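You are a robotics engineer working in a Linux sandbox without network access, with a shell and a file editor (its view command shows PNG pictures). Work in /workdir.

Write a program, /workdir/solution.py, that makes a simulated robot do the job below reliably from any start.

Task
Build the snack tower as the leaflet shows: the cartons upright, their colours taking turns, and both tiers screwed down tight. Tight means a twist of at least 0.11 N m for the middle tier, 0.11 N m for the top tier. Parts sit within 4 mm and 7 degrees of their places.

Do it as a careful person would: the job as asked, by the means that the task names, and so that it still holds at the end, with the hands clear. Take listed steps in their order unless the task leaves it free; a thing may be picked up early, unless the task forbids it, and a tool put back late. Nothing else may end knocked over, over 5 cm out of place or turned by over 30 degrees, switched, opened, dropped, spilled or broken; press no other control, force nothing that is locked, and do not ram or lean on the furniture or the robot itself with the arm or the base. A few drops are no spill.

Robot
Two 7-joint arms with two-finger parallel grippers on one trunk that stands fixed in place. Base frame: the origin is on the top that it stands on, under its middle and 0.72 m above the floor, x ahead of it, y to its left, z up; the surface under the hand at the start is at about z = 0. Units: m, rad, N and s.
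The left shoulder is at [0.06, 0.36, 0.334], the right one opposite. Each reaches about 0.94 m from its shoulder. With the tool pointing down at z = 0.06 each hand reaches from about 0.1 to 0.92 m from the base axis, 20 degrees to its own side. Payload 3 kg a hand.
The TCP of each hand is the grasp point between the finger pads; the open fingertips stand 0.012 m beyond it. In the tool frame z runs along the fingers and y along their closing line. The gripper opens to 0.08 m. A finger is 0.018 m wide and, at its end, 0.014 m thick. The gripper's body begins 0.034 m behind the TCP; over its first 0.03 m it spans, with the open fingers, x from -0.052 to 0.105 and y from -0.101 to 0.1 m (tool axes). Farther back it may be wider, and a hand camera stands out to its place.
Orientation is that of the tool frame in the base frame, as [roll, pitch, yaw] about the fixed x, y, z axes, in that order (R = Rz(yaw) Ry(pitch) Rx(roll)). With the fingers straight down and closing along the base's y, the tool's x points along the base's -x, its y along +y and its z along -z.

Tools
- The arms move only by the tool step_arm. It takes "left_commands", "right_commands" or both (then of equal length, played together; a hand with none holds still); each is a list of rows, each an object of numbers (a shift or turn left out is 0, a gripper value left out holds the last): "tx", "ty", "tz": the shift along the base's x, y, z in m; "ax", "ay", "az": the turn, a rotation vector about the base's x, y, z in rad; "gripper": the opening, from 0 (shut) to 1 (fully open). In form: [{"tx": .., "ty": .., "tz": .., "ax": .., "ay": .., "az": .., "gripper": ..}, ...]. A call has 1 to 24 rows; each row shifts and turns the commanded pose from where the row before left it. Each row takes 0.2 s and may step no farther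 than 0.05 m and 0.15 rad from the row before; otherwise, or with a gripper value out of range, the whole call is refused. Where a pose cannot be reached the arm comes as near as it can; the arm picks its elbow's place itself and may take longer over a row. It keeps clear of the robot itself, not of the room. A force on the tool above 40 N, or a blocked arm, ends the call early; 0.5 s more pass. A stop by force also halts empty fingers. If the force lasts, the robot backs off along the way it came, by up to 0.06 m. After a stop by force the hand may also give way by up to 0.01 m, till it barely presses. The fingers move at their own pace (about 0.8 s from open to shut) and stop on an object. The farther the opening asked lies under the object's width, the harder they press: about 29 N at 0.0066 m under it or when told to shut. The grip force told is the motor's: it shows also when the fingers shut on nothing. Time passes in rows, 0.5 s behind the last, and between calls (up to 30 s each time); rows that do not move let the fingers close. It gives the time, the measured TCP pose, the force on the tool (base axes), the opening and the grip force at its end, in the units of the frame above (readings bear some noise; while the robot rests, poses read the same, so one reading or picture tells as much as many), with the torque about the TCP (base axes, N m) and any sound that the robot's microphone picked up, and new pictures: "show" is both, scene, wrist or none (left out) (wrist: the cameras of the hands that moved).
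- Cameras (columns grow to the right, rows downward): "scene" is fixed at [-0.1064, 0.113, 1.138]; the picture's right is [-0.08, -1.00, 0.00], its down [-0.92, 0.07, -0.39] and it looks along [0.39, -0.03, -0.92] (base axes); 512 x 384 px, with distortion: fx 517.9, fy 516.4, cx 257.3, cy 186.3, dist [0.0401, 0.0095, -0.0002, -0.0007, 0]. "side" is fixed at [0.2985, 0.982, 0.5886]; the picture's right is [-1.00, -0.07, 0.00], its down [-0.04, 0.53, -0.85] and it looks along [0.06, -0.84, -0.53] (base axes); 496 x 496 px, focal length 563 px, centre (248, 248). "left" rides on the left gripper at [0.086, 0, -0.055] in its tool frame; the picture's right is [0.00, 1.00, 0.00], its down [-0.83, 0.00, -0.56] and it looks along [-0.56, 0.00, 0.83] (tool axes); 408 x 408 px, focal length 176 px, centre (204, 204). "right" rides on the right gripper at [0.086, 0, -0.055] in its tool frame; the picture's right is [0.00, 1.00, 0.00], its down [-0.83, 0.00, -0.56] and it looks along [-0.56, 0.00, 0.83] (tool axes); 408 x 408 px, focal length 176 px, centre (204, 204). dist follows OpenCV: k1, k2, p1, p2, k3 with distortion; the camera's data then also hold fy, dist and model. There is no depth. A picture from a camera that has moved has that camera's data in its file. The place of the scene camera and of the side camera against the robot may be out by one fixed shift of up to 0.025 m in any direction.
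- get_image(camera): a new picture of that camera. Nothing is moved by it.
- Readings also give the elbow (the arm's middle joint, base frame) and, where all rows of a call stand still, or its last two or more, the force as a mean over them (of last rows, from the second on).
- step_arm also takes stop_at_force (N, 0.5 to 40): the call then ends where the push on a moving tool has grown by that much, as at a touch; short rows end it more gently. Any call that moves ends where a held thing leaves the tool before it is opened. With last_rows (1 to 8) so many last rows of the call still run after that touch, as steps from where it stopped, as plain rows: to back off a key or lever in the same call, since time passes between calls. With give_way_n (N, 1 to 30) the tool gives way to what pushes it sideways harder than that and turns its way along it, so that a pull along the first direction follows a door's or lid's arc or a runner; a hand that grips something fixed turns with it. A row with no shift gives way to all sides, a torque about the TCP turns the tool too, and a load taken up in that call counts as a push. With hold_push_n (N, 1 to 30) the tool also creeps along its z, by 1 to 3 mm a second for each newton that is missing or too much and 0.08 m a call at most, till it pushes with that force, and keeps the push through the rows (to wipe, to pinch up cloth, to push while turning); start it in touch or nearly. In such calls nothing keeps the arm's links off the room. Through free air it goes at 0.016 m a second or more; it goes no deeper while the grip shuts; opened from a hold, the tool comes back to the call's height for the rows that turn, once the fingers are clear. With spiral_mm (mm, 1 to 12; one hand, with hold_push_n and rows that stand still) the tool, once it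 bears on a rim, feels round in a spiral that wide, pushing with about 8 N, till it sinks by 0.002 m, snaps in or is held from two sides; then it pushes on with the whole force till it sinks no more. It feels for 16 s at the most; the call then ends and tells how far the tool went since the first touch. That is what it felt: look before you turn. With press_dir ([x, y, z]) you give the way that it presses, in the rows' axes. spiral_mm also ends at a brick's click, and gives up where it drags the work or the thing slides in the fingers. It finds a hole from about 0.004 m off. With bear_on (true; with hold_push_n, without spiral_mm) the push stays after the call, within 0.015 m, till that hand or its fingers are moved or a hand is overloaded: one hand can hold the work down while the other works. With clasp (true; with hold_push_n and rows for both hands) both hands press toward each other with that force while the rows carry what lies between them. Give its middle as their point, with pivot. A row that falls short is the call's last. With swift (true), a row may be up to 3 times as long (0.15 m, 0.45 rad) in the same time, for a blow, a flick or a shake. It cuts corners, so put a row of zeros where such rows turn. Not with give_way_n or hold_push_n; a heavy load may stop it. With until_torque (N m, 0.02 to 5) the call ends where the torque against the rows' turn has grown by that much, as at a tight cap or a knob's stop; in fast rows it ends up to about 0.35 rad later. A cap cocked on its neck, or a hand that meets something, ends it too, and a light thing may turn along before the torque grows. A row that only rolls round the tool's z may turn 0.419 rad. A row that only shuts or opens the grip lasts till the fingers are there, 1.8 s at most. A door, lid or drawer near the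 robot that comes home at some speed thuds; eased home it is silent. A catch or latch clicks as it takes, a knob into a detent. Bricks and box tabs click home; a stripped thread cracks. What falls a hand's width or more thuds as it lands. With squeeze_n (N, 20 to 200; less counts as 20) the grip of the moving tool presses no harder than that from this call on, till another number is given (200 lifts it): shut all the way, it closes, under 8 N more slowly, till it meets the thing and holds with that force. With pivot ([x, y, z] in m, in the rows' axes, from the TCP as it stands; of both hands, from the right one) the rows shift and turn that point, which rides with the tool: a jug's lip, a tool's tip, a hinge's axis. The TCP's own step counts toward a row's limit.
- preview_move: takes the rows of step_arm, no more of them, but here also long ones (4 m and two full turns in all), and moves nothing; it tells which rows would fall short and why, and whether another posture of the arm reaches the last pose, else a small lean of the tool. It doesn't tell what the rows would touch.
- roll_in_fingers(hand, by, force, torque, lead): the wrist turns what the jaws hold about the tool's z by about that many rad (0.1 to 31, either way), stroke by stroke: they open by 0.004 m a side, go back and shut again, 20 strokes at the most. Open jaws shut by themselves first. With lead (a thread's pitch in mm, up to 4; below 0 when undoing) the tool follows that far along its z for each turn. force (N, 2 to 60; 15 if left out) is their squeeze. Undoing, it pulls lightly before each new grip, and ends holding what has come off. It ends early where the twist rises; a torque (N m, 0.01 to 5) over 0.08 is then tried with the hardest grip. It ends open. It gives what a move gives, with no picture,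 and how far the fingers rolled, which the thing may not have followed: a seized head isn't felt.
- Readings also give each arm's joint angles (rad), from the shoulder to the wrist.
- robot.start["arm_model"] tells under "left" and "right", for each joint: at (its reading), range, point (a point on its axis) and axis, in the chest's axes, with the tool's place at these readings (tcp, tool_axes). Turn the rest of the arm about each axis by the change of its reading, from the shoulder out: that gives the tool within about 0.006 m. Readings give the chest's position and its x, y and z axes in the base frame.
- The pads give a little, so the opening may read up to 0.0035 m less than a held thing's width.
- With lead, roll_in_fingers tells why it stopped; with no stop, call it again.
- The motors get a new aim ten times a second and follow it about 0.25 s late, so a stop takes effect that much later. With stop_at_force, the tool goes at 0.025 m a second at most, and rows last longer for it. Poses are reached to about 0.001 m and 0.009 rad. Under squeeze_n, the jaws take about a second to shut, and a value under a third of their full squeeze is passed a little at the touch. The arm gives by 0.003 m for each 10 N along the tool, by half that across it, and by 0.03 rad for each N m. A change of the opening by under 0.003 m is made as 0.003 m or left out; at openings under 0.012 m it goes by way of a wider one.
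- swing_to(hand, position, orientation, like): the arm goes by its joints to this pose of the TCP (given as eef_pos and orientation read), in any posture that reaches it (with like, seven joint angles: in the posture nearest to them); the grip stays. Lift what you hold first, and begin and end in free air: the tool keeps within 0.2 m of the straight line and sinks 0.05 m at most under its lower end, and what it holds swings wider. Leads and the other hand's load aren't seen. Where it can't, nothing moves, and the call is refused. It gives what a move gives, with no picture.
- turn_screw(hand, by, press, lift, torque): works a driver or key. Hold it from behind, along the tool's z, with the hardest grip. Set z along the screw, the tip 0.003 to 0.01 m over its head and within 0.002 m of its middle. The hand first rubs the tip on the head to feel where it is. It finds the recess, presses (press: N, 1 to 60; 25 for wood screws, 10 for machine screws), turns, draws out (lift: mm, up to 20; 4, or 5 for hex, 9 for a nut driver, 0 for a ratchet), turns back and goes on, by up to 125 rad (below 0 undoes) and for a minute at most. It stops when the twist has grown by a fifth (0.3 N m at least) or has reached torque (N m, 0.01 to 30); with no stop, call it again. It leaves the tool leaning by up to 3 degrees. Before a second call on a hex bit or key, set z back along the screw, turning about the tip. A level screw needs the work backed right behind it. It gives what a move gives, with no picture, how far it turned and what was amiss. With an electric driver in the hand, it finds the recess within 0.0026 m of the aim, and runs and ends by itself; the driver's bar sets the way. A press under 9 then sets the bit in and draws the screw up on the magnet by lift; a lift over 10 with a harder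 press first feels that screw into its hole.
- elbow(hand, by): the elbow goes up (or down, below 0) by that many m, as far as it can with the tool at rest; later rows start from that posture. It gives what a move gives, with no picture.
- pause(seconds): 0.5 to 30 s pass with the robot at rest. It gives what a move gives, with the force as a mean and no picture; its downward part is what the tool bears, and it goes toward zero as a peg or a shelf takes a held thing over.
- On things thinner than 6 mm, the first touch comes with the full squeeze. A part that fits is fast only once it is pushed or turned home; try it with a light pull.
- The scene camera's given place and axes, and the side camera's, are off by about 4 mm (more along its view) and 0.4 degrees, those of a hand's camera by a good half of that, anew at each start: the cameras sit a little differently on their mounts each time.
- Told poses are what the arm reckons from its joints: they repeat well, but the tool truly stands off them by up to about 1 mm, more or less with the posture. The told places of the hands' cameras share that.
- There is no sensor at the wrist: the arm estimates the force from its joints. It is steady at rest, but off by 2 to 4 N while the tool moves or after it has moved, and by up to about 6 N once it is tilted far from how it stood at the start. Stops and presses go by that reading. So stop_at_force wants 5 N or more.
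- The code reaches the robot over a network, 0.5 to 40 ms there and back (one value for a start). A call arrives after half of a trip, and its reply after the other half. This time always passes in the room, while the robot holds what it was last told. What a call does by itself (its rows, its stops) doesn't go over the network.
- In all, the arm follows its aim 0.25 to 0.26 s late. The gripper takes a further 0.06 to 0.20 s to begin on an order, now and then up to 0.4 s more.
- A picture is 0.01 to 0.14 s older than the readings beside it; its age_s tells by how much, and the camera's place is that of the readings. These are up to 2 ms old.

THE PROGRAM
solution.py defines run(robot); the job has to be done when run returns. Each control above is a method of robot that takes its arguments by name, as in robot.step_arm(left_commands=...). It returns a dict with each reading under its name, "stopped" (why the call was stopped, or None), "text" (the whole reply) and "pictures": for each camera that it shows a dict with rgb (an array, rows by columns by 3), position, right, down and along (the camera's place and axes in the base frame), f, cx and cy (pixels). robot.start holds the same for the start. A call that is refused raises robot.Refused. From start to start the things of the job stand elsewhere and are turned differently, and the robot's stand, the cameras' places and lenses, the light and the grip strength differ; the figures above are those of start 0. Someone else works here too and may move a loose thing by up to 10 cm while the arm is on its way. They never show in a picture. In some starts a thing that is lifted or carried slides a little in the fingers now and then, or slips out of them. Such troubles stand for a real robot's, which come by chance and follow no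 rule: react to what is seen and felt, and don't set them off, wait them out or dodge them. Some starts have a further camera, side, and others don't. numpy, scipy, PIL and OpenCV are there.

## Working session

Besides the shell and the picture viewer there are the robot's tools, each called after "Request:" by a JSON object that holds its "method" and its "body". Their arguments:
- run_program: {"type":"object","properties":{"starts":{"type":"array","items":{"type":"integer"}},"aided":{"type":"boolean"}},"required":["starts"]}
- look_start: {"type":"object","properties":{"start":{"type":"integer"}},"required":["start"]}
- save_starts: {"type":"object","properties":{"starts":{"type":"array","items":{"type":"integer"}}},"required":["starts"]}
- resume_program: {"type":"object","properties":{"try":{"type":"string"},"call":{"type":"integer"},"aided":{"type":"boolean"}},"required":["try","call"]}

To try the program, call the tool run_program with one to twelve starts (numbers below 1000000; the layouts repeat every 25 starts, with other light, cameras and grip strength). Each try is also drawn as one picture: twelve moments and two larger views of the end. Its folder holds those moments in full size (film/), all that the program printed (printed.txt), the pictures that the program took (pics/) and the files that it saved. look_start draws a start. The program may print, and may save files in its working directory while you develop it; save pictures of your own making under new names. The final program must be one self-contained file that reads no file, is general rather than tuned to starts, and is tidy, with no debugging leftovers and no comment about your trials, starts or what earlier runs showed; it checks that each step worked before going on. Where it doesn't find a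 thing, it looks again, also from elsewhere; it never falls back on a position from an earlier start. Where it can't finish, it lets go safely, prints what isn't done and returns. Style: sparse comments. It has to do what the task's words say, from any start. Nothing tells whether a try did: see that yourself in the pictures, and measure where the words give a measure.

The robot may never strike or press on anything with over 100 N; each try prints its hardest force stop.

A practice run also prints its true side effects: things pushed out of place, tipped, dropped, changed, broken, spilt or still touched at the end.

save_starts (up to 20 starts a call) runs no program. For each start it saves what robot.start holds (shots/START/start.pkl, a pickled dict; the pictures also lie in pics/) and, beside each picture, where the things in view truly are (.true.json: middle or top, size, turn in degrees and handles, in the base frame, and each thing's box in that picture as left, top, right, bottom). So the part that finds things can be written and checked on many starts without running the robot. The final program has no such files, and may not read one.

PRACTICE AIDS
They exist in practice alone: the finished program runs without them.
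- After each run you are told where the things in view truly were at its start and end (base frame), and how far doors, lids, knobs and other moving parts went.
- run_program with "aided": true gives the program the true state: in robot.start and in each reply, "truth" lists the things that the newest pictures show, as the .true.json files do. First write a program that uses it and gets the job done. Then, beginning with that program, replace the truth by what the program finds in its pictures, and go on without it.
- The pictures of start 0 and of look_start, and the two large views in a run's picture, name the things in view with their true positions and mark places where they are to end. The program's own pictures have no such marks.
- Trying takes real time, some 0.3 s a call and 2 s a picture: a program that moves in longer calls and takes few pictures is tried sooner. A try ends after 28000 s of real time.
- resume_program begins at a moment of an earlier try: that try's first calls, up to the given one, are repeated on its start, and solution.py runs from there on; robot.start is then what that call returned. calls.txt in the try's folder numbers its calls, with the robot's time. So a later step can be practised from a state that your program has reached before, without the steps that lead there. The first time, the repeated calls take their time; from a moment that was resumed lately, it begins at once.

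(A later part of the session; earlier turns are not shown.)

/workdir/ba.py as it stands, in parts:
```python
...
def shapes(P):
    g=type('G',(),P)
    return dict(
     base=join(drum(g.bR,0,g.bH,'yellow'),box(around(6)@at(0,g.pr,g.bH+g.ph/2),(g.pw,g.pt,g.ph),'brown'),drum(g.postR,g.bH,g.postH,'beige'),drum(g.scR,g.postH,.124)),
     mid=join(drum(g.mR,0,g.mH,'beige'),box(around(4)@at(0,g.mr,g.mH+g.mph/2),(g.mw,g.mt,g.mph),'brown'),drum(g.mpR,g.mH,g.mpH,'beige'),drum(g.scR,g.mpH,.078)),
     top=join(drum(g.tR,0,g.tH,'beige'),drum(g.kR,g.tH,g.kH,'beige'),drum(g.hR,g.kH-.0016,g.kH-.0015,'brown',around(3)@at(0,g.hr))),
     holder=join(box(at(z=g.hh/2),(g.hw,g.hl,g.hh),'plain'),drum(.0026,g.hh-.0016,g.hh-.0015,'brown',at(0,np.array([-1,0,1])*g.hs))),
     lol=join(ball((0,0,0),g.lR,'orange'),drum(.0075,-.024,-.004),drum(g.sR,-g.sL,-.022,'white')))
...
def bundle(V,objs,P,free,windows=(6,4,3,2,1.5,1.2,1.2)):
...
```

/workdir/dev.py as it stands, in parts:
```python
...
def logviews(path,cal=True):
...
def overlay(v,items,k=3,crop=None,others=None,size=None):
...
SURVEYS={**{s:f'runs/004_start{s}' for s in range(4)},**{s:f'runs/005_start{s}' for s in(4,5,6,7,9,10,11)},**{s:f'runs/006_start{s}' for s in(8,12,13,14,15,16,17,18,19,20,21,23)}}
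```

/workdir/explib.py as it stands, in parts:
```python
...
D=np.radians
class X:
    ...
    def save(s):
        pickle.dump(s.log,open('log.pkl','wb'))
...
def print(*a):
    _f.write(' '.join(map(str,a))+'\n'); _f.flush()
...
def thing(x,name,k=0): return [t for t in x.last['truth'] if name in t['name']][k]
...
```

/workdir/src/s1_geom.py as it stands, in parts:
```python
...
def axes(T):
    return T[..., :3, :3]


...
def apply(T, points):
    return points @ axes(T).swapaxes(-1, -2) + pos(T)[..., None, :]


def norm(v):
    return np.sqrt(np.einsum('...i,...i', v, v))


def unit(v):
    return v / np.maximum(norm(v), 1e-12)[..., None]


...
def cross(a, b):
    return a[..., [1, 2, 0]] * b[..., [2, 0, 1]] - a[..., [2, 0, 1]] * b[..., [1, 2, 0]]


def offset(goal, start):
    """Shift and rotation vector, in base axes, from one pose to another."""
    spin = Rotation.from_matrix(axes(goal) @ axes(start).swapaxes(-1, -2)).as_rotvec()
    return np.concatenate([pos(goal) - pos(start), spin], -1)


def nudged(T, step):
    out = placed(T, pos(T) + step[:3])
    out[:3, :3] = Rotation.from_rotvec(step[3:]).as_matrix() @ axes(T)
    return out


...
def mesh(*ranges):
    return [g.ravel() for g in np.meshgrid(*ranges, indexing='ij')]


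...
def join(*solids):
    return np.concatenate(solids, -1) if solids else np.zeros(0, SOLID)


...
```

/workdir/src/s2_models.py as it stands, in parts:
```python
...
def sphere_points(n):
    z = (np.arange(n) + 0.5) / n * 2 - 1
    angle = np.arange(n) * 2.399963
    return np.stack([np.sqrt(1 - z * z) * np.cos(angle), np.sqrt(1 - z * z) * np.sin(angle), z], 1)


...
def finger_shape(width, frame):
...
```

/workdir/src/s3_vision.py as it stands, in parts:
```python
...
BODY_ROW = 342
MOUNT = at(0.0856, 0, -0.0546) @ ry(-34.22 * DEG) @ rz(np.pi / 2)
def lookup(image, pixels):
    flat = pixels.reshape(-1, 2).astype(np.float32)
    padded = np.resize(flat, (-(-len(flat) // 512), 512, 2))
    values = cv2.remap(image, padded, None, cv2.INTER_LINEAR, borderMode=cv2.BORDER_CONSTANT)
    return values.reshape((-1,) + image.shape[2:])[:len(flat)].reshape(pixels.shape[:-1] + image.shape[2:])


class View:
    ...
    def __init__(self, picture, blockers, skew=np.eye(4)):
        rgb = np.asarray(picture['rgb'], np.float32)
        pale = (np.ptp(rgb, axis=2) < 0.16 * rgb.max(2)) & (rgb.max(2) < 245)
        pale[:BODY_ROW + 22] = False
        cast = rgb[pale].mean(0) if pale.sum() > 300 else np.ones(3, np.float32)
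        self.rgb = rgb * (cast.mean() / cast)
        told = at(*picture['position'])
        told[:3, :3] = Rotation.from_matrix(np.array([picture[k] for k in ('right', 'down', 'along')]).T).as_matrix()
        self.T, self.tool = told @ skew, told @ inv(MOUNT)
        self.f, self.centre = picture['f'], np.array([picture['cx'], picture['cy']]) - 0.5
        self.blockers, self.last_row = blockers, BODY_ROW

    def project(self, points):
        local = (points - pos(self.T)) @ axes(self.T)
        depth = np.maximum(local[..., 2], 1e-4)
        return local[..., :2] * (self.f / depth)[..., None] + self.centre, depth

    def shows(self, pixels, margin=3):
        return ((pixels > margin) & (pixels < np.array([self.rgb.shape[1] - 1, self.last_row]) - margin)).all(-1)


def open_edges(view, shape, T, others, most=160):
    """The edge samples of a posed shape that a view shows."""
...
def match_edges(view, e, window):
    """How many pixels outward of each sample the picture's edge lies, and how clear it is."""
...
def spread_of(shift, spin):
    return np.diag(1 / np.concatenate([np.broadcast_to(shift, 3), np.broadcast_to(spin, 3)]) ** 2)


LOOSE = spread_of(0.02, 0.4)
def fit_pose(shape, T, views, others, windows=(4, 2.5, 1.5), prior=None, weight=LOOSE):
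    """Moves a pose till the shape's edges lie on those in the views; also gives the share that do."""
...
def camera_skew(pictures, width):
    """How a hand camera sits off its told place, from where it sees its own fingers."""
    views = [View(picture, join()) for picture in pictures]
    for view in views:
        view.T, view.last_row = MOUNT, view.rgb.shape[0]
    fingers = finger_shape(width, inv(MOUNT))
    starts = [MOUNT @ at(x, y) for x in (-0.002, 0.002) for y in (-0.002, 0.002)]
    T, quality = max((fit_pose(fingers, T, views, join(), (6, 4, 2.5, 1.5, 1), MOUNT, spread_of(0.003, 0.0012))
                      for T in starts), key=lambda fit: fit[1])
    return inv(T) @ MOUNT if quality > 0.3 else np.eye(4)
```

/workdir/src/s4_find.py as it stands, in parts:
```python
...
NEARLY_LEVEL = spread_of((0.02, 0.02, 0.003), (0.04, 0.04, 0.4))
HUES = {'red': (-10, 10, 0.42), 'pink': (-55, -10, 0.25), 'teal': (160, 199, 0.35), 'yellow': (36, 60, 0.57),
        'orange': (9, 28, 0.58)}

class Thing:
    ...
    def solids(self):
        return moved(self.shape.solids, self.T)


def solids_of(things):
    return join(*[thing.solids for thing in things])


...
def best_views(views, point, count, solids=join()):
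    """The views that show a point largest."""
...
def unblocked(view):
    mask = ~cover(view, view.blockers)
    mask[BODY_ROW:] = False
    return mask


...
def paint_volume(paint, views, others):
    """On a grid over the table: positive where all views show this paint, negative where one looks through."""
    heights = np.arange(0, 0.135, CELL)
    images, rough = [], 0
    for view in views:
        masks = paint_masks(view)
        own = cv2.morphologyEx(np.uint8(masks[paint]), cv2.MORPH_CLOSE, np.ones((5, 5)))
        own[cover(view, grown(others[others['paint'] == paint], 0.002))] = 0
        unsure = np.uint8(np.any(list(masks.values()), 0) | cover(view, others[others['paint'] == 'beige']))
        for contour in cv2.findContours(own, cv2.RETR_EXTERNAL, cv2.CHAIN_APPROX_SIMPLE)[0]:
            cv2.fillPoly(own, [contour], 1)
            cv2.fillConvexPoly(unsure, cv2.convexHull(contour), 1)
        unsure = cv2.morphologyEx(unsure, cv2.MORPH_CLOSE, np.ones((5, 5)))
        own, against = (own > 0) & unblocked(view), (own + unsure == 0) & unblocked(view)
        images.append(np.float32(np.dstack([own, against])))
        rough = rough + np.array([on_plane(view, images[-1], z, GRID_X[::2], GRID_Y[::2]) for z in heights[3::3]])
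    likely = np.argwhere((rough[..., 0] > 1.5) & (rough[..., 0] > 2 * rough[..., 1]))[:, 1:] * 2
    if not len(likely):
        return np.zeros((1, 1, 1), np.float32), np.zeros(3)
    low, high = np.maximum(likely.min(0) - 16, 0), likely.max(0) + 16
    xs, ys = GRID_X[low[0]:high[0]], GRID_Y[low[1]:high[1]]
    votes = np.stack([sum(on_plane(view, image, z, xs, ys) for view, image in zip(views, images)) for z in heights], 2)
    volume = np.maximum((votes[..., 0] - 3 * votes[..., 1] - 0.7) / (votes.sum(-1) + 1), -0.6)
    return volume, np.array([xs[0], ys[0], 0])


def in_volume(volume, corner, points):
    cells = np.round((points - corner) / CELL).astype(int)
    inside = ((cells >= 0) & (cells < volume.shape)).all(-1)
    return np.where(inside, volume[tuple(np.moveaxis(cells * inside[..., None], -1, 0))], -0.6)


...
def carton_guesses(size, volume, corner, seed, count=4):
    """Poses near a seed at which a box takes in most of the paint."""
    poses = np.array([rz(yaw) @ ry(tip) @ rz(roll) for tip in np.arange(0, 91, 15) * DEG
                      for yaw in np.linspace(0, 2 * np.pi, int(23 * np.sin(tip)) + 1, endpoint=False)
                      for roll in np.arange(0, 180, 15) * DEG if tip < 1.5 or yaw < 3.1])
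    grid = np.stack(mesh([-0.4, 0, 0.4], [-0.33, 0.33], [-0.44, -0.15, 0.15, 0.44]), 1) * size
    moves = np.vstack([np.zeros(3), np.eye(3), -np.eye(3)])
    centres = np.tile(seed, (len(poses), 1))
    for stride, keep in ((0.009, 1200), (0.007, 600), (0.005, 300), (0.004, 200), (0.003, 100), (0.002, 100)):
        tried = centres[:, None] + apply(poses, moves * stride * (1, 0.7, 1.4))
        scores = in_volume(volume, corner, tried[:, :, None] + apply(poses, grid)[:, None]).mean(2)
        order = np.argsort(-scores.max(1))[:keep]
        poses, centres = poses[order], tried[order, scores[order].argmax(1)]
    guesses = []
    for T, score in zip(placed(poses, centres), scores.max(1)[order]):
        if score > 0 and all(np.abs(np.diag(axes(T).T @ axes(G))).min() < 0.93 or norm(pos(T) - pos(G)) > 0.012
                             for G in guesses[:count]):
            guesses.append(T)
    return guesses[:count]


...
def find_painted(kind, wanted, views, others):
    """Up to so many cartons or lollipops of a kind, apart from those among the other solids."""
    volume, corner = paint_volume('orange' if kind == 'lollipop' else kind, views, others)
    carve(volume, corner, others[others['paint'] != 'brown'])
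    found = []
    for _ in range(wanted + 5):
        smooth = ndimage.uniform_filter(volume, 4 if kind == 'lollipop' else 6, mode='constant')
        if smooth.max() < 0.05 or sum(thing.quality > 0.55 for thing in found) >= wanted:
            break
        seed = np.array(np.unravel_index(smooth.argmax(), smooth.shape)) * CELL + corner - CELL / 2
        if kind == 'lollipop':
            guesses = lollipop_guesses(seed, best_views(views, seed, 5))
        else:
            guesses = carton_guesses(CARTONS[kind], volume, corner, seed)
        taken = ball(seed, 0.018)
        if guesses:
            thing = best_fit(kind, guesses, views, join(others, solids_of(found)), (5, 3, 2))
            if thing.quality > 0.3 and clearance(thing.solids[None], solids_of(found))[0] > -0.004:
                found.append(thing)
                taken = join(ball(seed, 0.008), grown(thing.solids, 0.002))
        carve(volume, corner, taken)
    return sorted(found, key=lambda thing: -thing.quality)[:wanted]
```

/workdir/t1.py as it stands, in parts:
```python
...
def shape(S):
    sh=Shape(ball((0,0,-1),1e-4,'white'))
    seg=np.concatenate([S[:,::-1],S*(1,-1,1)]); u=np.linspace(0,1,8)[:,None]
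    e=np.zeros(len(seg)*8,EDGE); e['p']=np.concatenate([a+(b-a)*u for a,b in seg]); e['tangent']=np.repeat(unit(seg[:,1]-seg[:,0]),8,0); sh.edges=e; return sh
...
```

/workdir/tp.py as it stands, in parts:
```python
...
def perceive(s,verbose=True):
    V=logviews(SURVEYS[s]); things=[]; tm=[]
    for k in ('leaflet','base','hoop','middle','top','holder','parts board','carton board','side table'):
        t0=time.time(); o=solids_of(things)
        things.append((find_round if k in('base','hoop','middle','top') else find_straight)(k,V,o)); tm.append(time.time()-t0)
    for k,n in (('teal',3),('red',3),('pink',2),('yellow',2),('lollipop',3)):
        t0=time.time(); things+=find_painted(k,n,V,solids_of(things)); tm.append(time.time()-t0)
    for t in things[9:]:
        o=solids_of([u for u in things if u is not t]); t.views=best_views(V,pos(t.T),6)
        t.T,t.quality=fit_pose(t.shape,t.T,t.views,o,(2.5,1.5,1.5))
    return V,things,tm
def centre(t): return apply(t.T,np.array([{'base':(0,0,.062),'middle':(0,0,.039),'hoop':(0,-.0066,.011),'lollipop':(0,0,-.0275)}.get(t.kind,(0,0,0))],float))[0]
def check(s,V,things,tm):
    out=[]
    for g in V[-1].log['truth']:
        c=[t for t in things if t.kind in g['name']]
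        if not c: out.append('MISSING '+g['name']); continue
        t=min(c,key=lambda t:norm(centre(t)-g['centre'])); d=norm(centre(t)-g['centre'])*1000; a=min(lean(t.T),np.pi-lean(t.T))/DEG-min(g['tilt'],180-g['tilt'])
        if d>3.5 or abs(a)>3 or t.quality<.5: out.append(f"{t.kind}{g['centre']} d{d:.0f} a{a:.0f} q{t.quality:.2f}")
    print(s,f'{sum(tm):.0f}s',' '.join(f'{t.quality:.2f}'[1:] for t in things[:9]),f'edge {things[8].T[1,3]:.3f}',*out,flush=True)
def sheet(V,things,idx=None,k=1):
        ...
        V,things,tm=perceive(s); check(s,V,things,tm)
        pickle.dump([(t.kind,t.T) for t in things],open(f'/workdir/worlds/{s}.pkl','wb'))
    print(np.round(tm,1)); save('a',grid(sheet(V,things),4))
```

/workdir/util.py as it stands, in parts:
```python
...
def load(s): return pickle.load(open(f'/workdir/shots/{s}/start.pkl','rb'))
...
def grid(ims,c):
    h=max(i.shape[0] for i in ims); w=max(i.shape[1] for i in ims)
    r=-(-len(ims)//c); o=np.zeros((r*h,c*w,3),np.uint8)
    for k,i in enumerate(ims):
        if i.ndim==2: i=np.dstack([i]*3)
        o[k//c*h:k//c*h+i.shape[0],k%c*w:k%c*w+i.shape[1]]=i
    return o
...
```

View /workdir/v/m.png

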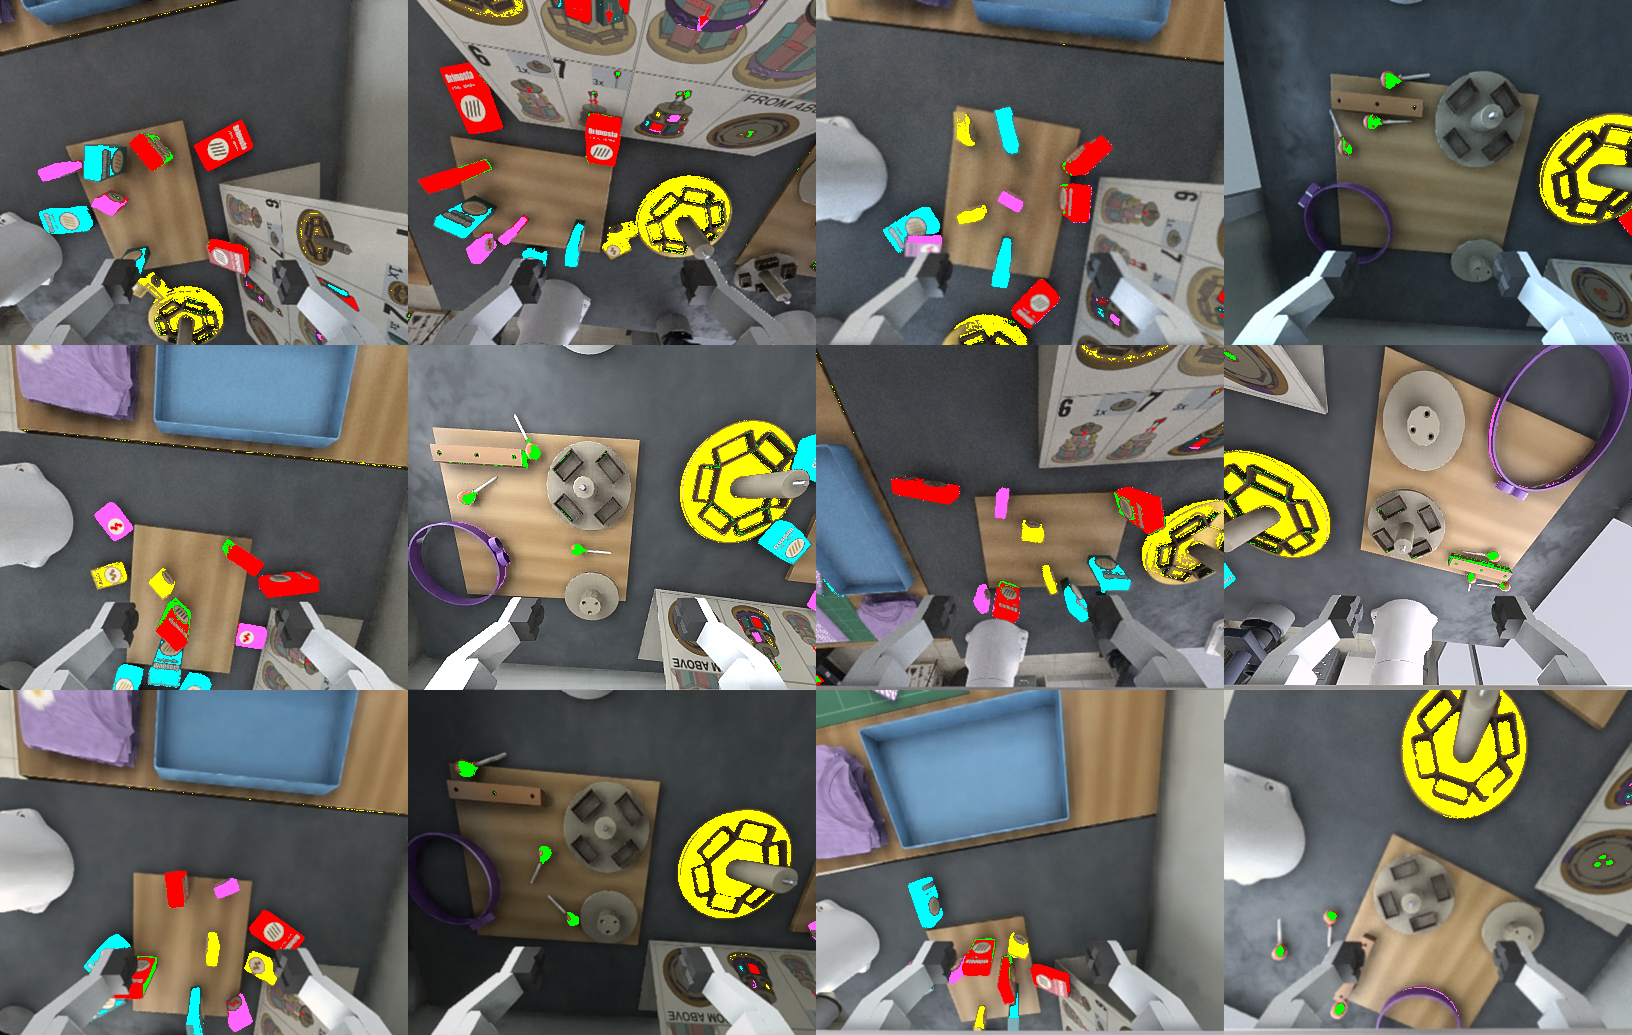

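```bash
cd /workdir && export OMP_NUM_THREADS=1 && python - <<'E'
s=open('/workdir/src/s4_find.py').read()
s=s.replace("'teal': (160, 199, 0.35)","'teal': (130, 197, 0.27)").replace("'orange': (9, 28, 0.58)","'orange': (4, 26, 0.56)").replace("'red': (-10, 10, 0.42)","'red': (-10, 14, 0.42)").replace("(36, 60, 0.57)","(36, 60, 0.56)")
s=s.replace("""        unsure = cv2.morphologyEx(unsure, cv2.MORPH_CLOSE, np.ones((5, 5)))
        own, against = (own > 0) & unblocked(view), (own + unsure == 0) & unblocked(view)
        images.append(np.float32(np.dstack([own, against])))
""","""        unsure = cv2.morphologyEx(unsure, cv2.MORPH_CLOSE, np.ones((9, 9))) | cv2.dilate(own, np.ones((5, 5)))
        images.append(np.float32(np.dstack([own, (1 - own) * (1 - 0.9 * unsure)]) * unblocked(view)[..., None]))
""")
s=s.replace("""    for stride, keep in ((0.009, 1200), (0.007, 600), (0.005, 300), (0.004, 200), (0.003, 100), (0.002, 100)):
        tried = centres[:, None] + apply(poses, moves * stride * (1, 0.7, 1.4))
""","""    first = np.stack(mesh([-0.22, 0, 0.22], [0], np.linspace(-0.36, 0.36, 5)), 1) * size
    for shifts, keep in ((first, 500), (moves * 0.005, 300), (moves * 0.004, 200), (moves * 0.003, 100), (moves * 0.002, 100)):
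        tried = centres[:, None] + apply(poses, shifts)
""")
s=s.replace("""            if thing.quality > 0.3 and clearance""","""            core = thing.shape.solids[0]
            inside = in_volume(volume, corner, apply(thing.T, sphere_points(60) * (0.9 * core['half'] + 0.5 * core['grow'])))
            thing.quality *= np.clip(0.6 + 1.3 * inside.mean(), 0, 1)
            if thing.quality > 0.3 and clearance""")
open('/workdir/src/s4_find.py','w').write(s)
s=open('/workdir/src/s3_vision.py').read()
s=s.replace("""        pale[:BODY_ROW + 22] = False
""","").replace("rgb * (cast.mean() / cast)","rgb * np.clip(cast.mean() / cast, 0.95, 1.05)")
s=s.replace("""    starts = [MOUNT @ at(x, y) for x in (-0.002, 0.002) for y in (-0.002, 0.002)]
    T, quality = max((fit_pose(fingers, T, views, join(), (6, 4, 2.5, 1.5, 1), MOUNT, spread_of(0.003, 0.0012))
                      for T in starts), key=lambda fit: fit[1])
""","""    e = open_edges(views[0], fingers, MOUNT, join())
    shifts = np.stack(mesh(*[np.arange(-0.009, 0.0091, 0.001)] * 3), 1)
    pixels = views[0].project(e['p'] + shifts[:, None])[0]
    tone = np.log(np.median([view.rgb[..., 2] for view in views], 0) + 10)
    steps = np.tanh(2 * (lookup(tone, pixels - 1.5 * e['across']) - lookup(tone, pixels + 1.5 * e['across'])))
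    T = at(*shifts[steps.sum(1).argmax()]) @ MOUNT
    T, quality = fit_pose(fingers, T, views, join(), (2.5, 1.5, 1), MOUNT, spread_of(0.003, 0.0012))
""")
open('/workdir/src/s3_vision.py','w').write(s)
E
cat > tpa.sh <<'E'
export OMP_NUM_THREADS=1; cd /workdir
python tp.py 0 1 2 3 4 5 6 7 8 9 10 11 > o1.txt &  python tp.py 12 13 14 15 16 17 18 19 20 21 23 > o2.txt; wait; cat o1.txt o2.txt
E
rm runs/*/skew.pkl; sed -i 's/if d>3.5 or abs(a)>3 or/if d>(7 if t.kind=="lollipop" else 4) or abs(a)>(7 if t.kind=="lollipop" else 4) or/' tp.py; sh tpa.sh
```

```text
0 10s .91 .79 .78 .82 .91 .85 .89 .69 .84 edge 0.705
1 12s .85 .69 .70 .72 .84 .81 .77 .53 .78 edge 0.508 hoop[0.529, -0.506, 0.019] d4 a1 q0.70
2 11s .80 .73 .70 .64 .72 .69 .79 .62 .71 edge 0.509
3 10s .91 .76 .72 .77 .83 .82 .82 .60 .80 edge 0.660
4 8s .78 .74 .78 .82 .78 .80 .82 .66 .58 edge 0.705
5 8s .80 .75 .68 .71 .80 .83 .84 .62 .71 edge 0.610
6 9s .85 .75 .74 .70 .79 .61 .78 .69 .82 edge 0.510 hoop[0.489, -0.56, 0.017] d14 a-1 q0.74 lollipop[0.323, -0.481, 0.015] d2 a7 q0.68 lollipop[0.346, -0.623, 0.007] d145 a7 q0.68
7 10s .78 .74 .71 .69 .82 .68 .80 .68 .79 edge 0.510 yellow[0.449, 0.3, 0.036] d2 a4 q0.58 lollipop[0.159, -0.518, 0.007] d8 a-2 q0.67 lollipop[0.324, -0.53, 0.046] d31 a76 q0.59
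8 8s .88 .70 .75 .60 .70 .72 .73 .58 .67 edge 0.608 teal[0.334, 0.289, 0.052] d25 a20 q0.39 teal[0.357, 0.333, 0.052] d4 a4 q0.55 lollipop[0.327, -0.479, 0.01] d15 a-13 q0.76
9 9s .78 .71 .75 .71 .75 .72 .78 .66 .54 edge 0.609 hoop[0.519, -0.438, 0.019] d5 a1 q0.75
10 10s .89 .73 .77 .78 .86 .68 .85 .72 .76 edge 0.507
11 8s .89 .73 .72 .69 .76 .71 .72 .63 .84 edge 0.608
[0.2 0.2 0.1 0.1 0.1 0.2 0.3 0.3 0.2 1.5 1.8 1.  0.6 1.4]
12 9s .78 .57 .83 .54 .71 .81 .79 .49 .47 edge 0.707 base[0.344, 0.114, 0.062] d4 a0 q0.57 red[0.247, 0.449, 0.052] d5 a1 q0.85 teal[0.345, 0.541, 0.052] d4 a1 q0.60 teal[0.445, 0.477, 0.052] d4 a1 q0.58 pink[0.279, 0.593, 0.019] d6 a-0 q0.66 yellow[0.247, 0.379, 0.036] d5 a3 q0.65 pink[0.238, 0.311, 0.036] d4 a1 q0.63 yellow[0.261, 0.219, 0.009] d5 a-1 q0.59
13 9s .88 .82 .73 .66 .80 .79 .80 .70 .91 edge 0.704
14 8s .84 .80 .81 .77 .83 .82 .91 .62 .64 edge 0.609
15 9s .82 .74 .77 .77 .76 .84 .83 .56 .51 edge 0.705
16 8s .90 .74 .82 .82 .89 .80 .81 .67 .57 edge 0.607 lollipop[0.242, -0.49, 0.007] d9 a-16 q0.80
17 8s .84 .61 .72 .70 .86 .78 .89 .63 .72 edge 0.603
18 10s .84 .71 .44 .68 .78 .76 .83 .63 .79 edge 0.509 hoop[0.42, -0.582, 0.018] d3 a-2 q0.44
19 8s .88 .78 .74 .83 .83 .79 .88 .61 .88 edge 0.654
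20 8s .90 .74 .79 .79 .86 .83 .86 .60 .66 edge 0.609
21 9s .87 .80 .72 .67 .76 .74 .78 .66 .83 edge 0.653
23 9s .90 .79 .82 .82 .83 .84 .83 .54 .77 edge 0.708 pink[0.257, 0.519, 0.036] d2 a5 q0.64
[0.2 0.2 0.1 0.2 0.1 0.2 0.2 0.2 0.1 1.3 1.9 1.4 1.  1.5]
```

```bash
cd /workdir && export OMP_NUM_THREADS=1 && cat > t2.py <<'E'
from tp import *
import dev
ims=[]
for s,c in ((8,[0.334, 0.289, 0.052]),):
    V=logviews(SURVEYS[s]); W=[Thing(k,T) for k,T in pickle.load(open(f'worlds/{s}.pkl','rb'))]
    t=min(W,key=lambda t:norm(pos(t.T)-c))
    ims+=[overlay(v,[(t.shape,t.T)],3,25,size=270) for v in best_views(V,pos(t.T),6)]
V=logviews(SURVEYS[12]); print([(offset(v.skew,np.eye(4))*1000).round(1) for v in V[:2]])
save('a',grid(ims,6))
ims=[]
for v in V[1:6:4]:
    v.last_row=408; v.blockers=join(); ims.append(overlay(v,[(finger_shape(.08,np.eye(4)),v.tool)],4)[930:1500])
save('b',grid(ims,1))
import ba
ba.shapes=lambda P:{k:SHAPES[k].solids for k in('red','teal','pink','yellow','base','middle','top','holder','lollipop')}
import io,contextlib
for s in sorted(SURVEYS):
    o=[]
    for h in('left','right'):
        V=[v for v in logviews(SURVEYS[s]) if v.hand==h]; W=[(k,T) for k,T in pickle.load(open(f'worlds/{s}.pkl','rb')) if k in ba.shapes(0)]
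        with contextlib.redirect_stdout(io.StringIO()): _,m=ba.bundle(V,W,{},[],(3,2,1.5))
        o.append((m*1000).round(1))
    print(s,*o)
E
python t2.py
```

```text
[array([-0.2,  1.7,  1.8,  0.8, -0.2, -1.1]), array([ 0.3, -0.8, -0.7,  1.1, -0.2, -0.3])]
0 [ 0.7 -0.4 -1.4 -2.2 -1.4  1.1] [-0.3 -0.  -0.6  1.1  2.5 -1.2]
1 [-0.8  0.1 -2.2  1.2 -1.  -2.9] [-0.5 -0.6 -0.6  0.1  2.5 -3.1]
2 [-0.9 -0.5 -0.8  1.1  2.5 -2.2] [-0.5 -0.4 -1.2  2.1  2.3  0.7]
3 [ 0.4  0.1  0.3  4.7  1.5 -0.3] [ 0.5  1.  -0.4  3.   0.2  1.1]
4 [ 0.8 -0.1 -2.4  1.6 -4.4 -0.5] [ 0.3 -0.2 -1.4 -0.8 -2.2 -3.6]
5 [ 0.4 -1.2 -1.   0.4 -0.9  0.6] [ 0.6 -0.  -2.1  1.8 -2.1 -0. ]
6 [ 0.2  1.4 -1.8  2.7  1.3 -2.5] [ 0.4 -1.  -1.7 -2.3  0.3 -2.5]
7 [-0.1 -0.1 -0.8  4.8 -1.1 -0.9] [ 0.3 -0.2 -2.1 -2.6 -3.4  4.1]
8 [-0.6  1.   0.4  3.3 -0.   1.3] [-1.   0.9 -1.5  6.8  2.9  2.8]
9 [-0.  -0.1 -2.3  4.3  0.5 -1.3] [-0.3  0.1 -3.8  0.5  1.3  0.1]
10 [-0.8 -1.2 -1.2 -2.9  0.5  1.1] [ 0.1 -0.1 -2.3 -2.1  0.7 -0.4]
11 [ 0.  -0.9 -2.1 -0.4  2.4 -2.3] [-0.9 -0.5 -1.4  0.9  3.4  0.6]
12 [-0.2 -0.7 -1.9  5.  -3.  -4.9] [-0.  -0.6 -2.2 -2.1  0.8  1. ]
13 [ 0.4 -0.4 -2.1 -2.  -1.1 -0.3] [ 0.4 -0.7 -1.1  0.2 -2.9 -0.7]
14 [-0.2 -0.5 -1.3  0.4  1.4  0.1] [-0.5 -0.  -3.4 -2.2  0.5  1.5]
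15 [-0.2 -0.1 -3.   2.3  0.5 -0.9] [-0.4  0.2 -2.3 -1.9 -1.5  1.2]
16 [-0.4  0.1 -2.1  1.4  1.1 -2.1] [-1.1 -0.  -2.1 -0.6  3.2  3.1]
17 [-1.   0.4 -1.4  3.9  4.9 -1.1] [ 0.4 -0.8 -1.7 -2.5 -2.9  0.7]
18 [ 0.4 -0.1 -0.9  0.9 -1.7 -0.5] [ 0.8  0.4 -2.6  2.  -3.2  3.1]
19 [ 0.2 -0.5 -1.9 -3.6 -0.2  1.8] [-0.1 -1.  -2.5 -5.1 -2.2  1.2]
20 [-0.1 -0.3 -1.1  0.9  2.4 -1.1] [-0.4 -0.8 -2.6 -1.7 -0.6  2.4]
21 [-0.4 -1.8 -1.2 -1.6  1.4 -1.2] [-0.2 -0.1 -1.2  3.1  0.6  2.5]
23 [ 0.3 -0.4 -0.8  2.  -0.6  1.3] [-0.  -0.7 -0.8 -2.7 -0.1 -0.2]
```

View /workdir/v/a.png

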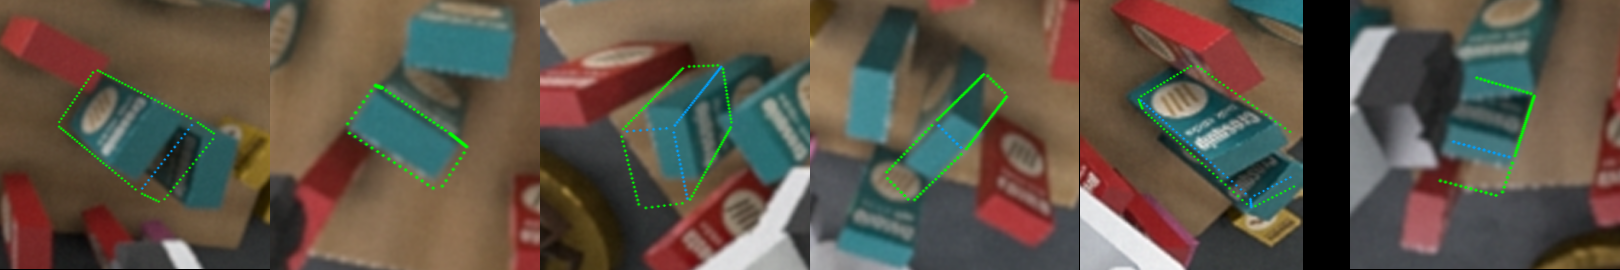

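View /workdir/v/b.png

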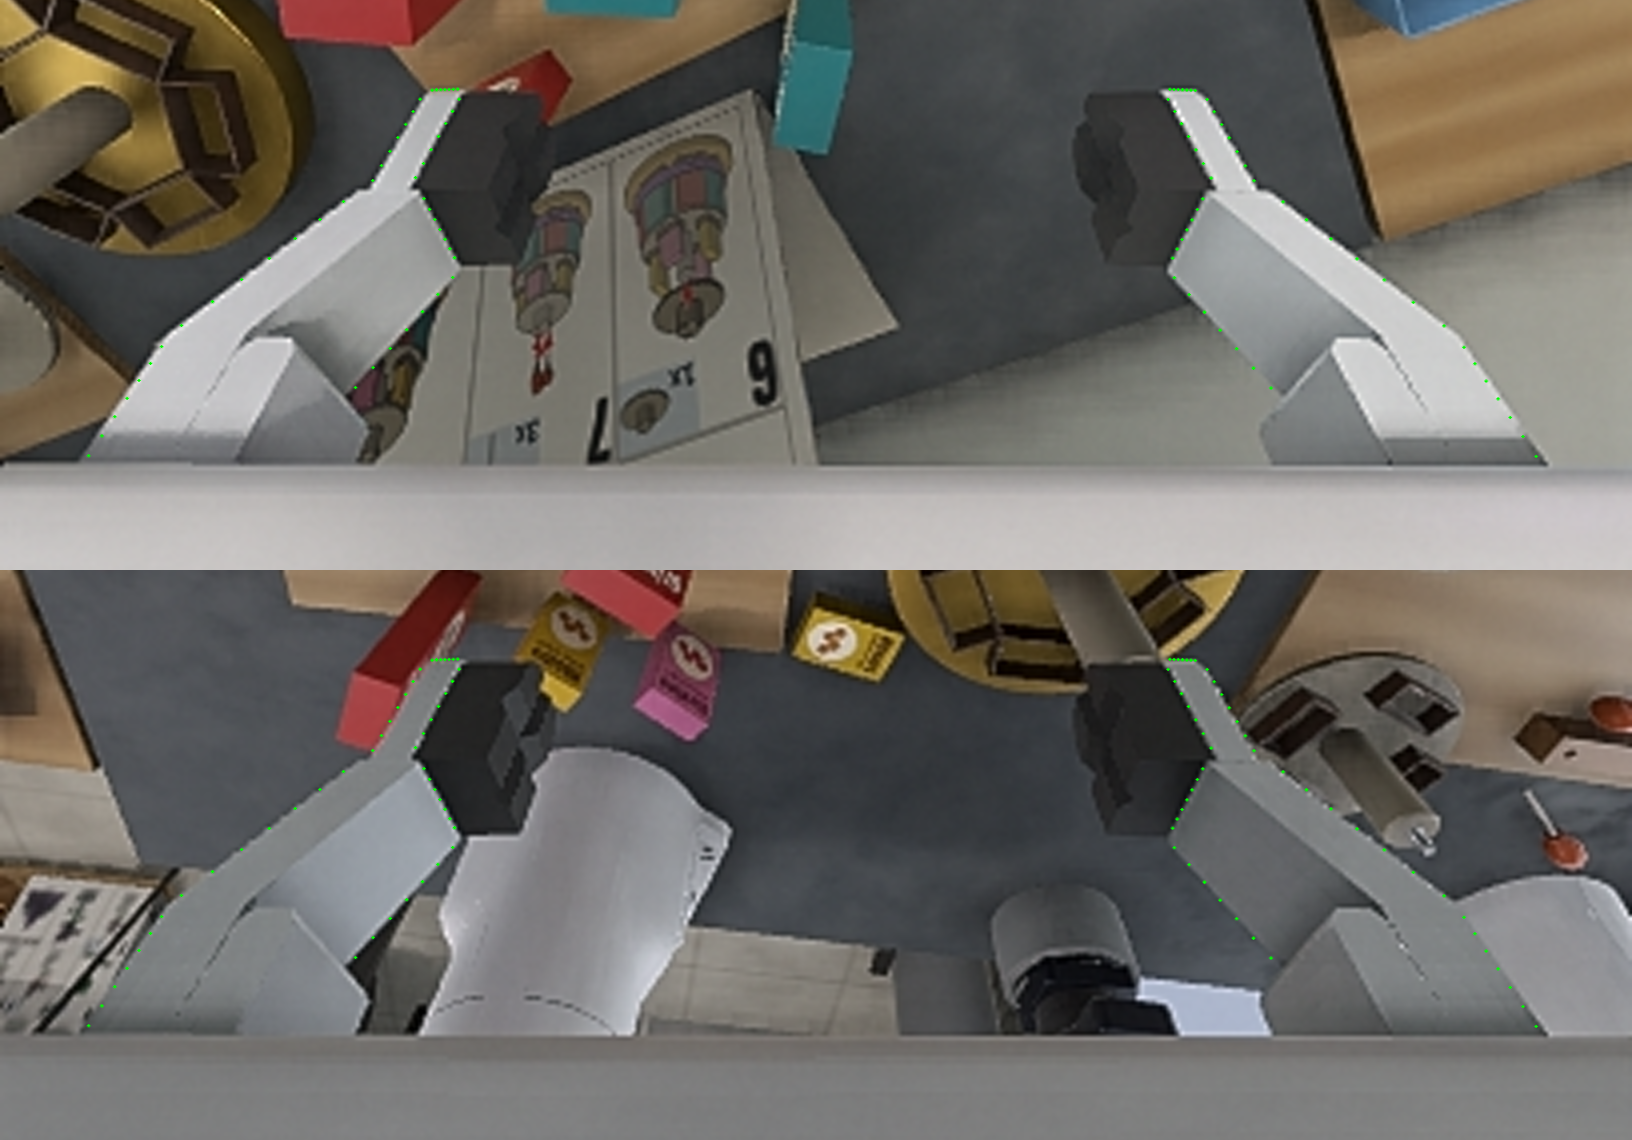

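```bash
cd /workdir && export OMP_NUM_THREADS=1 && python - <<'E'
s=open('/workdir/src/s4_find.py').read()
s=s.replace("""        order = np.argsort(-scores.max(1))[:keep]
""","""        rise = np.abs(poses[:, None, 2, :3])
        scores += 0.06 * (rise.max(2) > 0.99) - np.clip(5 * np.abs(tried[..., 2] - rise @ size / 2 - 0.004), 0.02, 0.08)
        order = np.argsort(-scores.max(1))[:keep]
""")
open('/workdir/src/s4_find.py','w').write(s)
s=open('/workdir/src/s3_vision.py').read()
s+='''

def camera_twist(things, views):
    """The turn of a hand camera about its TCP, which the fingers can't show, that makes its views agree."""
    H, g = np.eye(3) / 0.004 ** 2, np.zeros(3)
    for thing in things:
        others = join(*[other.solids for other in things if other is not thing])
        A, b = np.zeros((9, 9)), np.zeros(9)
        for view in views:
            e = open_edges(view, thing.shape, thing.T, others, 60)
            shift, clear = match_edges(view, e, 2)
            twist = -cross(e['p'] - pos(view.tool), e['normal']) @ axes(view.tool)
            J = e['gain'][:, None] * np.hstack([e['normal'], cross(e['p'] - pos(thing.T), e['normal']), twist])
            w = 2 * clear / (1 + shift ** 2) ** 1.5
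            A, b = A + J.T @ (J * w[:, None]), b + J.T @ (w * shift)
        K = A[6:, :6] @ inv(A[:6, :6] + LOOSE)
        H, g = H + A[6:, 6:] - K @ A[:6, 6:], g + b[6:] - K @ b[:6]
    return nudged(np.eye(4), np.r_[0, 0, 0, np.linalg.solve(H, g)])
'''
open('/workdir/src/s3_vision.py','w').write(s)
s=open('/workdir/tp.py').read()
s=s.replace("""    for t in things[9:]:
""","""    t0=time.time()
    for h in ('left','right'):
      for it in range(2):
        W=[v for v in V if v.hand==h]; X=camera_twist([t for t in things if t.shape.radius<.15 and t.quality>.45],W)
        for v in W: v.T=v.tool@X@inv(v.tool)@v.T
    tm.append(time.time()-t0)
    for k,n in (('teal',3),('red',3),('pink',2),('yellow',2),('lollipop',3)):
        things=[t for t in things if t.kind!=k or t.quality>.55]; m=n-sum(t.kind==k for t in things)
        if m: things+=find_painted(k,m,V,solids_of(things))
    for t in things[1:6]+things[9:]:
""").replace("t.views,o,(2.5,1.5,1.5))","t.views,o,(2.5,1.5,1.5),weight=LOOSE if t in things[9:] else NEARLY_LEVEL)")
s=s.replace("    out=[]\n","    out=[]; D=[]\n").replace("        if d>(7","        D.append(centre(t)-g['centre'])\n        if d>(7").replace("*out,flush","(np.median(D,0)*1000).round(1),(np.median(norm(D-np.median(D,0)))*1000).round(1),*out,flush")
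s=s.replace("        pickle.dump([(t.kind","        pickle.dump([v.T for v in V],open(f'/workdir/worlds/cam{s}.pkl','wb'))\n        pickle.dump([(t.kind")
open('/workdir/tp.py','w').write(s)
E
sh tpa.sh
cat > t2.py <<'E'
from dev import *
ims=[]
for k in CARTONS:
  row=[]
  for s in (4,12,17,20):
    V=logviews(SURVEYS[s]); W=[Thing(k,T) for k,T in pickle.load(open(f'worlds/{s}.pkl','rb'))]
    for t in W:
        if t.kind!=k: continue
        v=max(V,key=lambda v:abs(unit(pos(v.T)-pos(t.T))@t.T[:3,1])/norm(pos(v.T)-pos(t.T))**2*v.shows(v.project(pos(t.T))[0],60))
        sg=np.sign((pos(v.T)-pos(t.T))@t.T[:3,1]); z,x=np.meshgrid(np.linspace(.5,-.5,160),np.linspace(-.5,.5,96),indexing='ij')
        row.append(lookup(v.rgb,v.project(apply(t.T,np.stack([x,0*x+sg*.5,z],-1)*CARTONS[k]))[0]).clip(0,255).astype(np.uint8))
  ims+=row[:8]
save('a',grid(ims,16))
E
python t2.py
```

```text
0 11s .91 .80 .81 .81 .90 .87 .89 .69 .84 edge 0.705 [-1.7  0.5 -0.9] 0.5
1 12s .85 .70 .71 .77 .85 .84 .77 .53 .78 edge 0.508 [-0.9  0.7 -1.5] 1.4
2 12s .80 .79 .78 .80 .87 .83 .79 .62 .71 edge 0.509 [ 0.9  0.2 -1.2] 0.8
3 11s .91 .81 .78 .78 .83 .87 .82 .60 .80 edge 0.660 [ 1.1  0.3 -1.3] 0.6
4 10s .78 .81 .84 .84 .84 .86 .82 .66 .58 edge 0.705 [ 0.6 -0.8 -1. ] 0.7
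5 9s .80 .77 .75 .79 .89 .88 .84 .62 .71 edge 0.610 [-0.1  1.  -1.4] 0.5
6 11s .85 .76 .79 .76 .85 .71 .78 .69 .82 edge 0.510 [-0.1 -0.6 -1.5] 1.0 hoop[0.489, -0.56, 0.017] d14 a-0 q0.79 lollipop[0.346, -0.623, 0.007] d143 a5 q0.71
7 12s .78 .77 .79 .76 .86 .77 .80 .68 .79 edge 0.510 [ 0.2  0.6 -1.3] 1.0 lollipop[0.324, -0.53, 0.046] d32 a76 q0.58
8 9s .88 .80 .83 .72 .83 .83 .73 .58 .67 edge 0.608 [ 1.3 -0.8 -0.8] 0.8 teal[0.334, 0.289, 0.052] d14 a20 q0.51 lollipop[0.359, -0.432, 0.015] d1 a8 q0.71 lollipop[0.327, -0.479, 0.01] d8 a-11 q0.78
9 10s .78 .80 .77 .80 .82 .82 .78 .66 .54 edge 0.609 [-1.   0.9 -1.1] 0.8 hoop[0.519, -0.438, 0.019] d5 a1 q0.77
10 11s .89 .75 .78 .79 .87 .77 .85 .72 .76 edge 0.507 [-0.7 -0.2 -1.1] 0.6
11 9s .89 .78 .79 .79 .83 .82 .72 .63 .84 edge 0.608 [ 0.7 -0.8 -0.4] 0.9
[0.3 0.2 0.1 0.2 0.1 0.2 0.3 0.3 0.2 1.7 2.1 1.  0.7 1.5 0.3]
12 10s .78 .65 .84 .60 .74 .83 .79 .49 .47 edge 0.707 [ 1.8  0.4 -1.3] 1.3
13 9s .88 .84 .79 .76 .86 .87 .80 .70 .91 edge 0.704 [ 1.   0.6 -0.7] 0.6
14 9s .84 .82 .81 .78 .84 .84 .91 .62 .64 edge 0.609 [ 1.3  0.2 -0.9] 0.7
15 10s .82 .79 .78 .77 .88 .86 .83 .56 .51 edge 0.705 [ 1.2  1.  -1.6] 0.9
16 10s .90 .78 .85 .83 .91 .84 .81 .67 .57 edge 0.607 [-0.6  0.5 -1.4] 0.6 lollipop[0.242, -0.49, 0.007] d9 a-16 q0.86
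17 10s .84 .71 .74 .73 .88 .84 .89 .63 .72 edge 0.603 [ 0.9 -0.7 -0.7] 0.7
18 11s .84 .76 .72 .75 .87 .86 .83 .63 .79 edge 0.509 [-0.3  0.1 -1.6] 0.8 hoop[0.42, -0.582, 0.018] d10 a-1 q0.72
19 10s .88 .82 .76 .85 .85 .82 .88 .61 .88 edge 0.654 [ 0.6 -0.8 -0.9] 0.6
20 9s .90 .76 .80 .82 .89 .86 .86 .60 .66 edge 0.609 [-1.3  0.1 -1.1] 0.7
21 10s .87 .83 .80 .77 .87 .82 .78 .66 .83 edge 0.653 [ 0.9 -0.4 -1.4] 0.6
23 10s .90 .80 .84 .84 .85 .86 .83 .54 .77 edge 0.708 [ 0.6 -0.6 -1.1] 0.7
[0.3 0.2 0.1 0.2 0.2 0.3 0.3 0.3 0.2 1.5 2.  1.6 1.  1.5 0.3]
```

View /workdir/v/a.png

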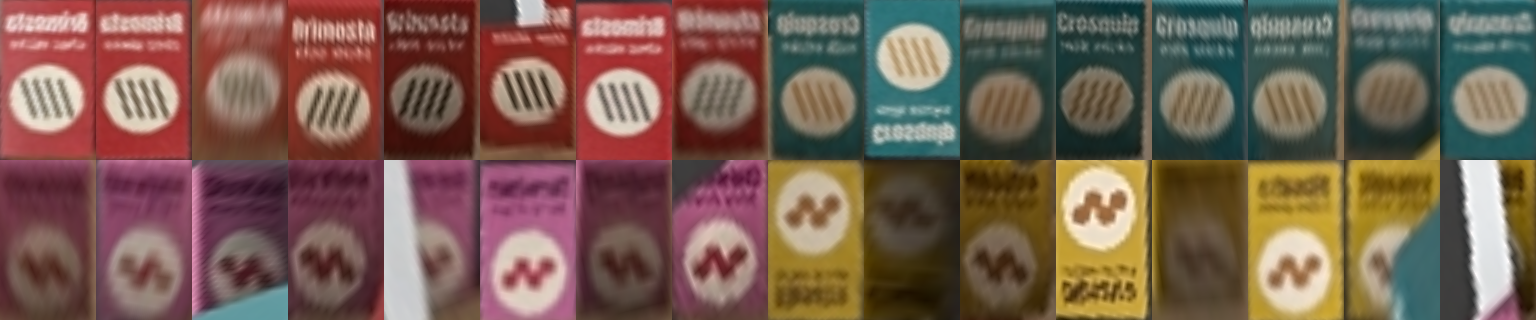

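```bash
cd /workdir && export OMP_NUM_THREADS=1 && cat > t2.py <<'E'
from dev import *
S=[]
for d in sorted(glob.glob('shots/*')):
    st=pickle.load(open(d+'/start.pkl','rb'))
    for h in('left','right'): S.append(offset(camera_skew([st['pictures'][h]],.08),np.eye(4))*1000)
S=np.array(S); print(len(S),S.mean(0),S.std(0),(S==0).all(1).sum())
import ba,io,contextlib
ba.shapes=lambda P:{k:SHAPES[k].solids for k in('base','middle','top','holder','lollipop')}
Ts,objs,m,P=pickle.load(open('ba33b.pkl','rb'))
V=[v for v in logviews('runs/005_start33') if v.hand=='right']
ba.bundle(V,[({'mid':'middle','lol':'lollipop'}.get(k,k),T) for k,T in objs],{},[],(3,2,2,2,2,2,2,2))
E
python t2.py
```

```text
76 [ 0.2028  0.3501  1.38    0.1439  0.0048 -0.015 ] [1.3001 1.3086 2.4552 0.0522 0.1837 0.4483] 0
3 0.599 [ 0.14 -0.2  -0.92  0.53 -1.38  0.14]
2 0.407 [ 0.22 -0.3  -1.06  0.92 -2.04  0.43]
2 0.368 [ 0.28 -0.38 -1.11  1.12 -2.53  0.69]
2 0.35 [ 0.32 -0.4  -1.17  1.21 -2.77  0.75]
2 0.339 [ 0.33 -0.4  -1.22  1.29 -2.85  0.77]
2 0.335 [ 0.33 -0.41 -1.26  1.3  -2.87  0.76]
2 0.33 [ 0.34 -0.4  -1.28  1.3  -2.88  0.74]
2 0.327 [ 0.33 -0.4  -1.31  1.28 -2.86  0.72]
{}
dv [0.2055 0.2596 0.3193 0.4832 0.4145 0.8168]
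base [ 0.3537 -0.0022 -0.0008] 4.4 0.1
middle [ 0.3411 -0.2223  0.008 ] -42.8 0.0
top [ 0.5066 -0.2253  0.0079] -21.5 0.1
holder [ 0.3074 -0.3968  0.0071] 2.3 1.0
lollipop [ 0.2744 -0.354   0.0184] -97.1 82.0
lollipop [ 0.3866 -0.4353  0.0185] -6.6 82.6
```

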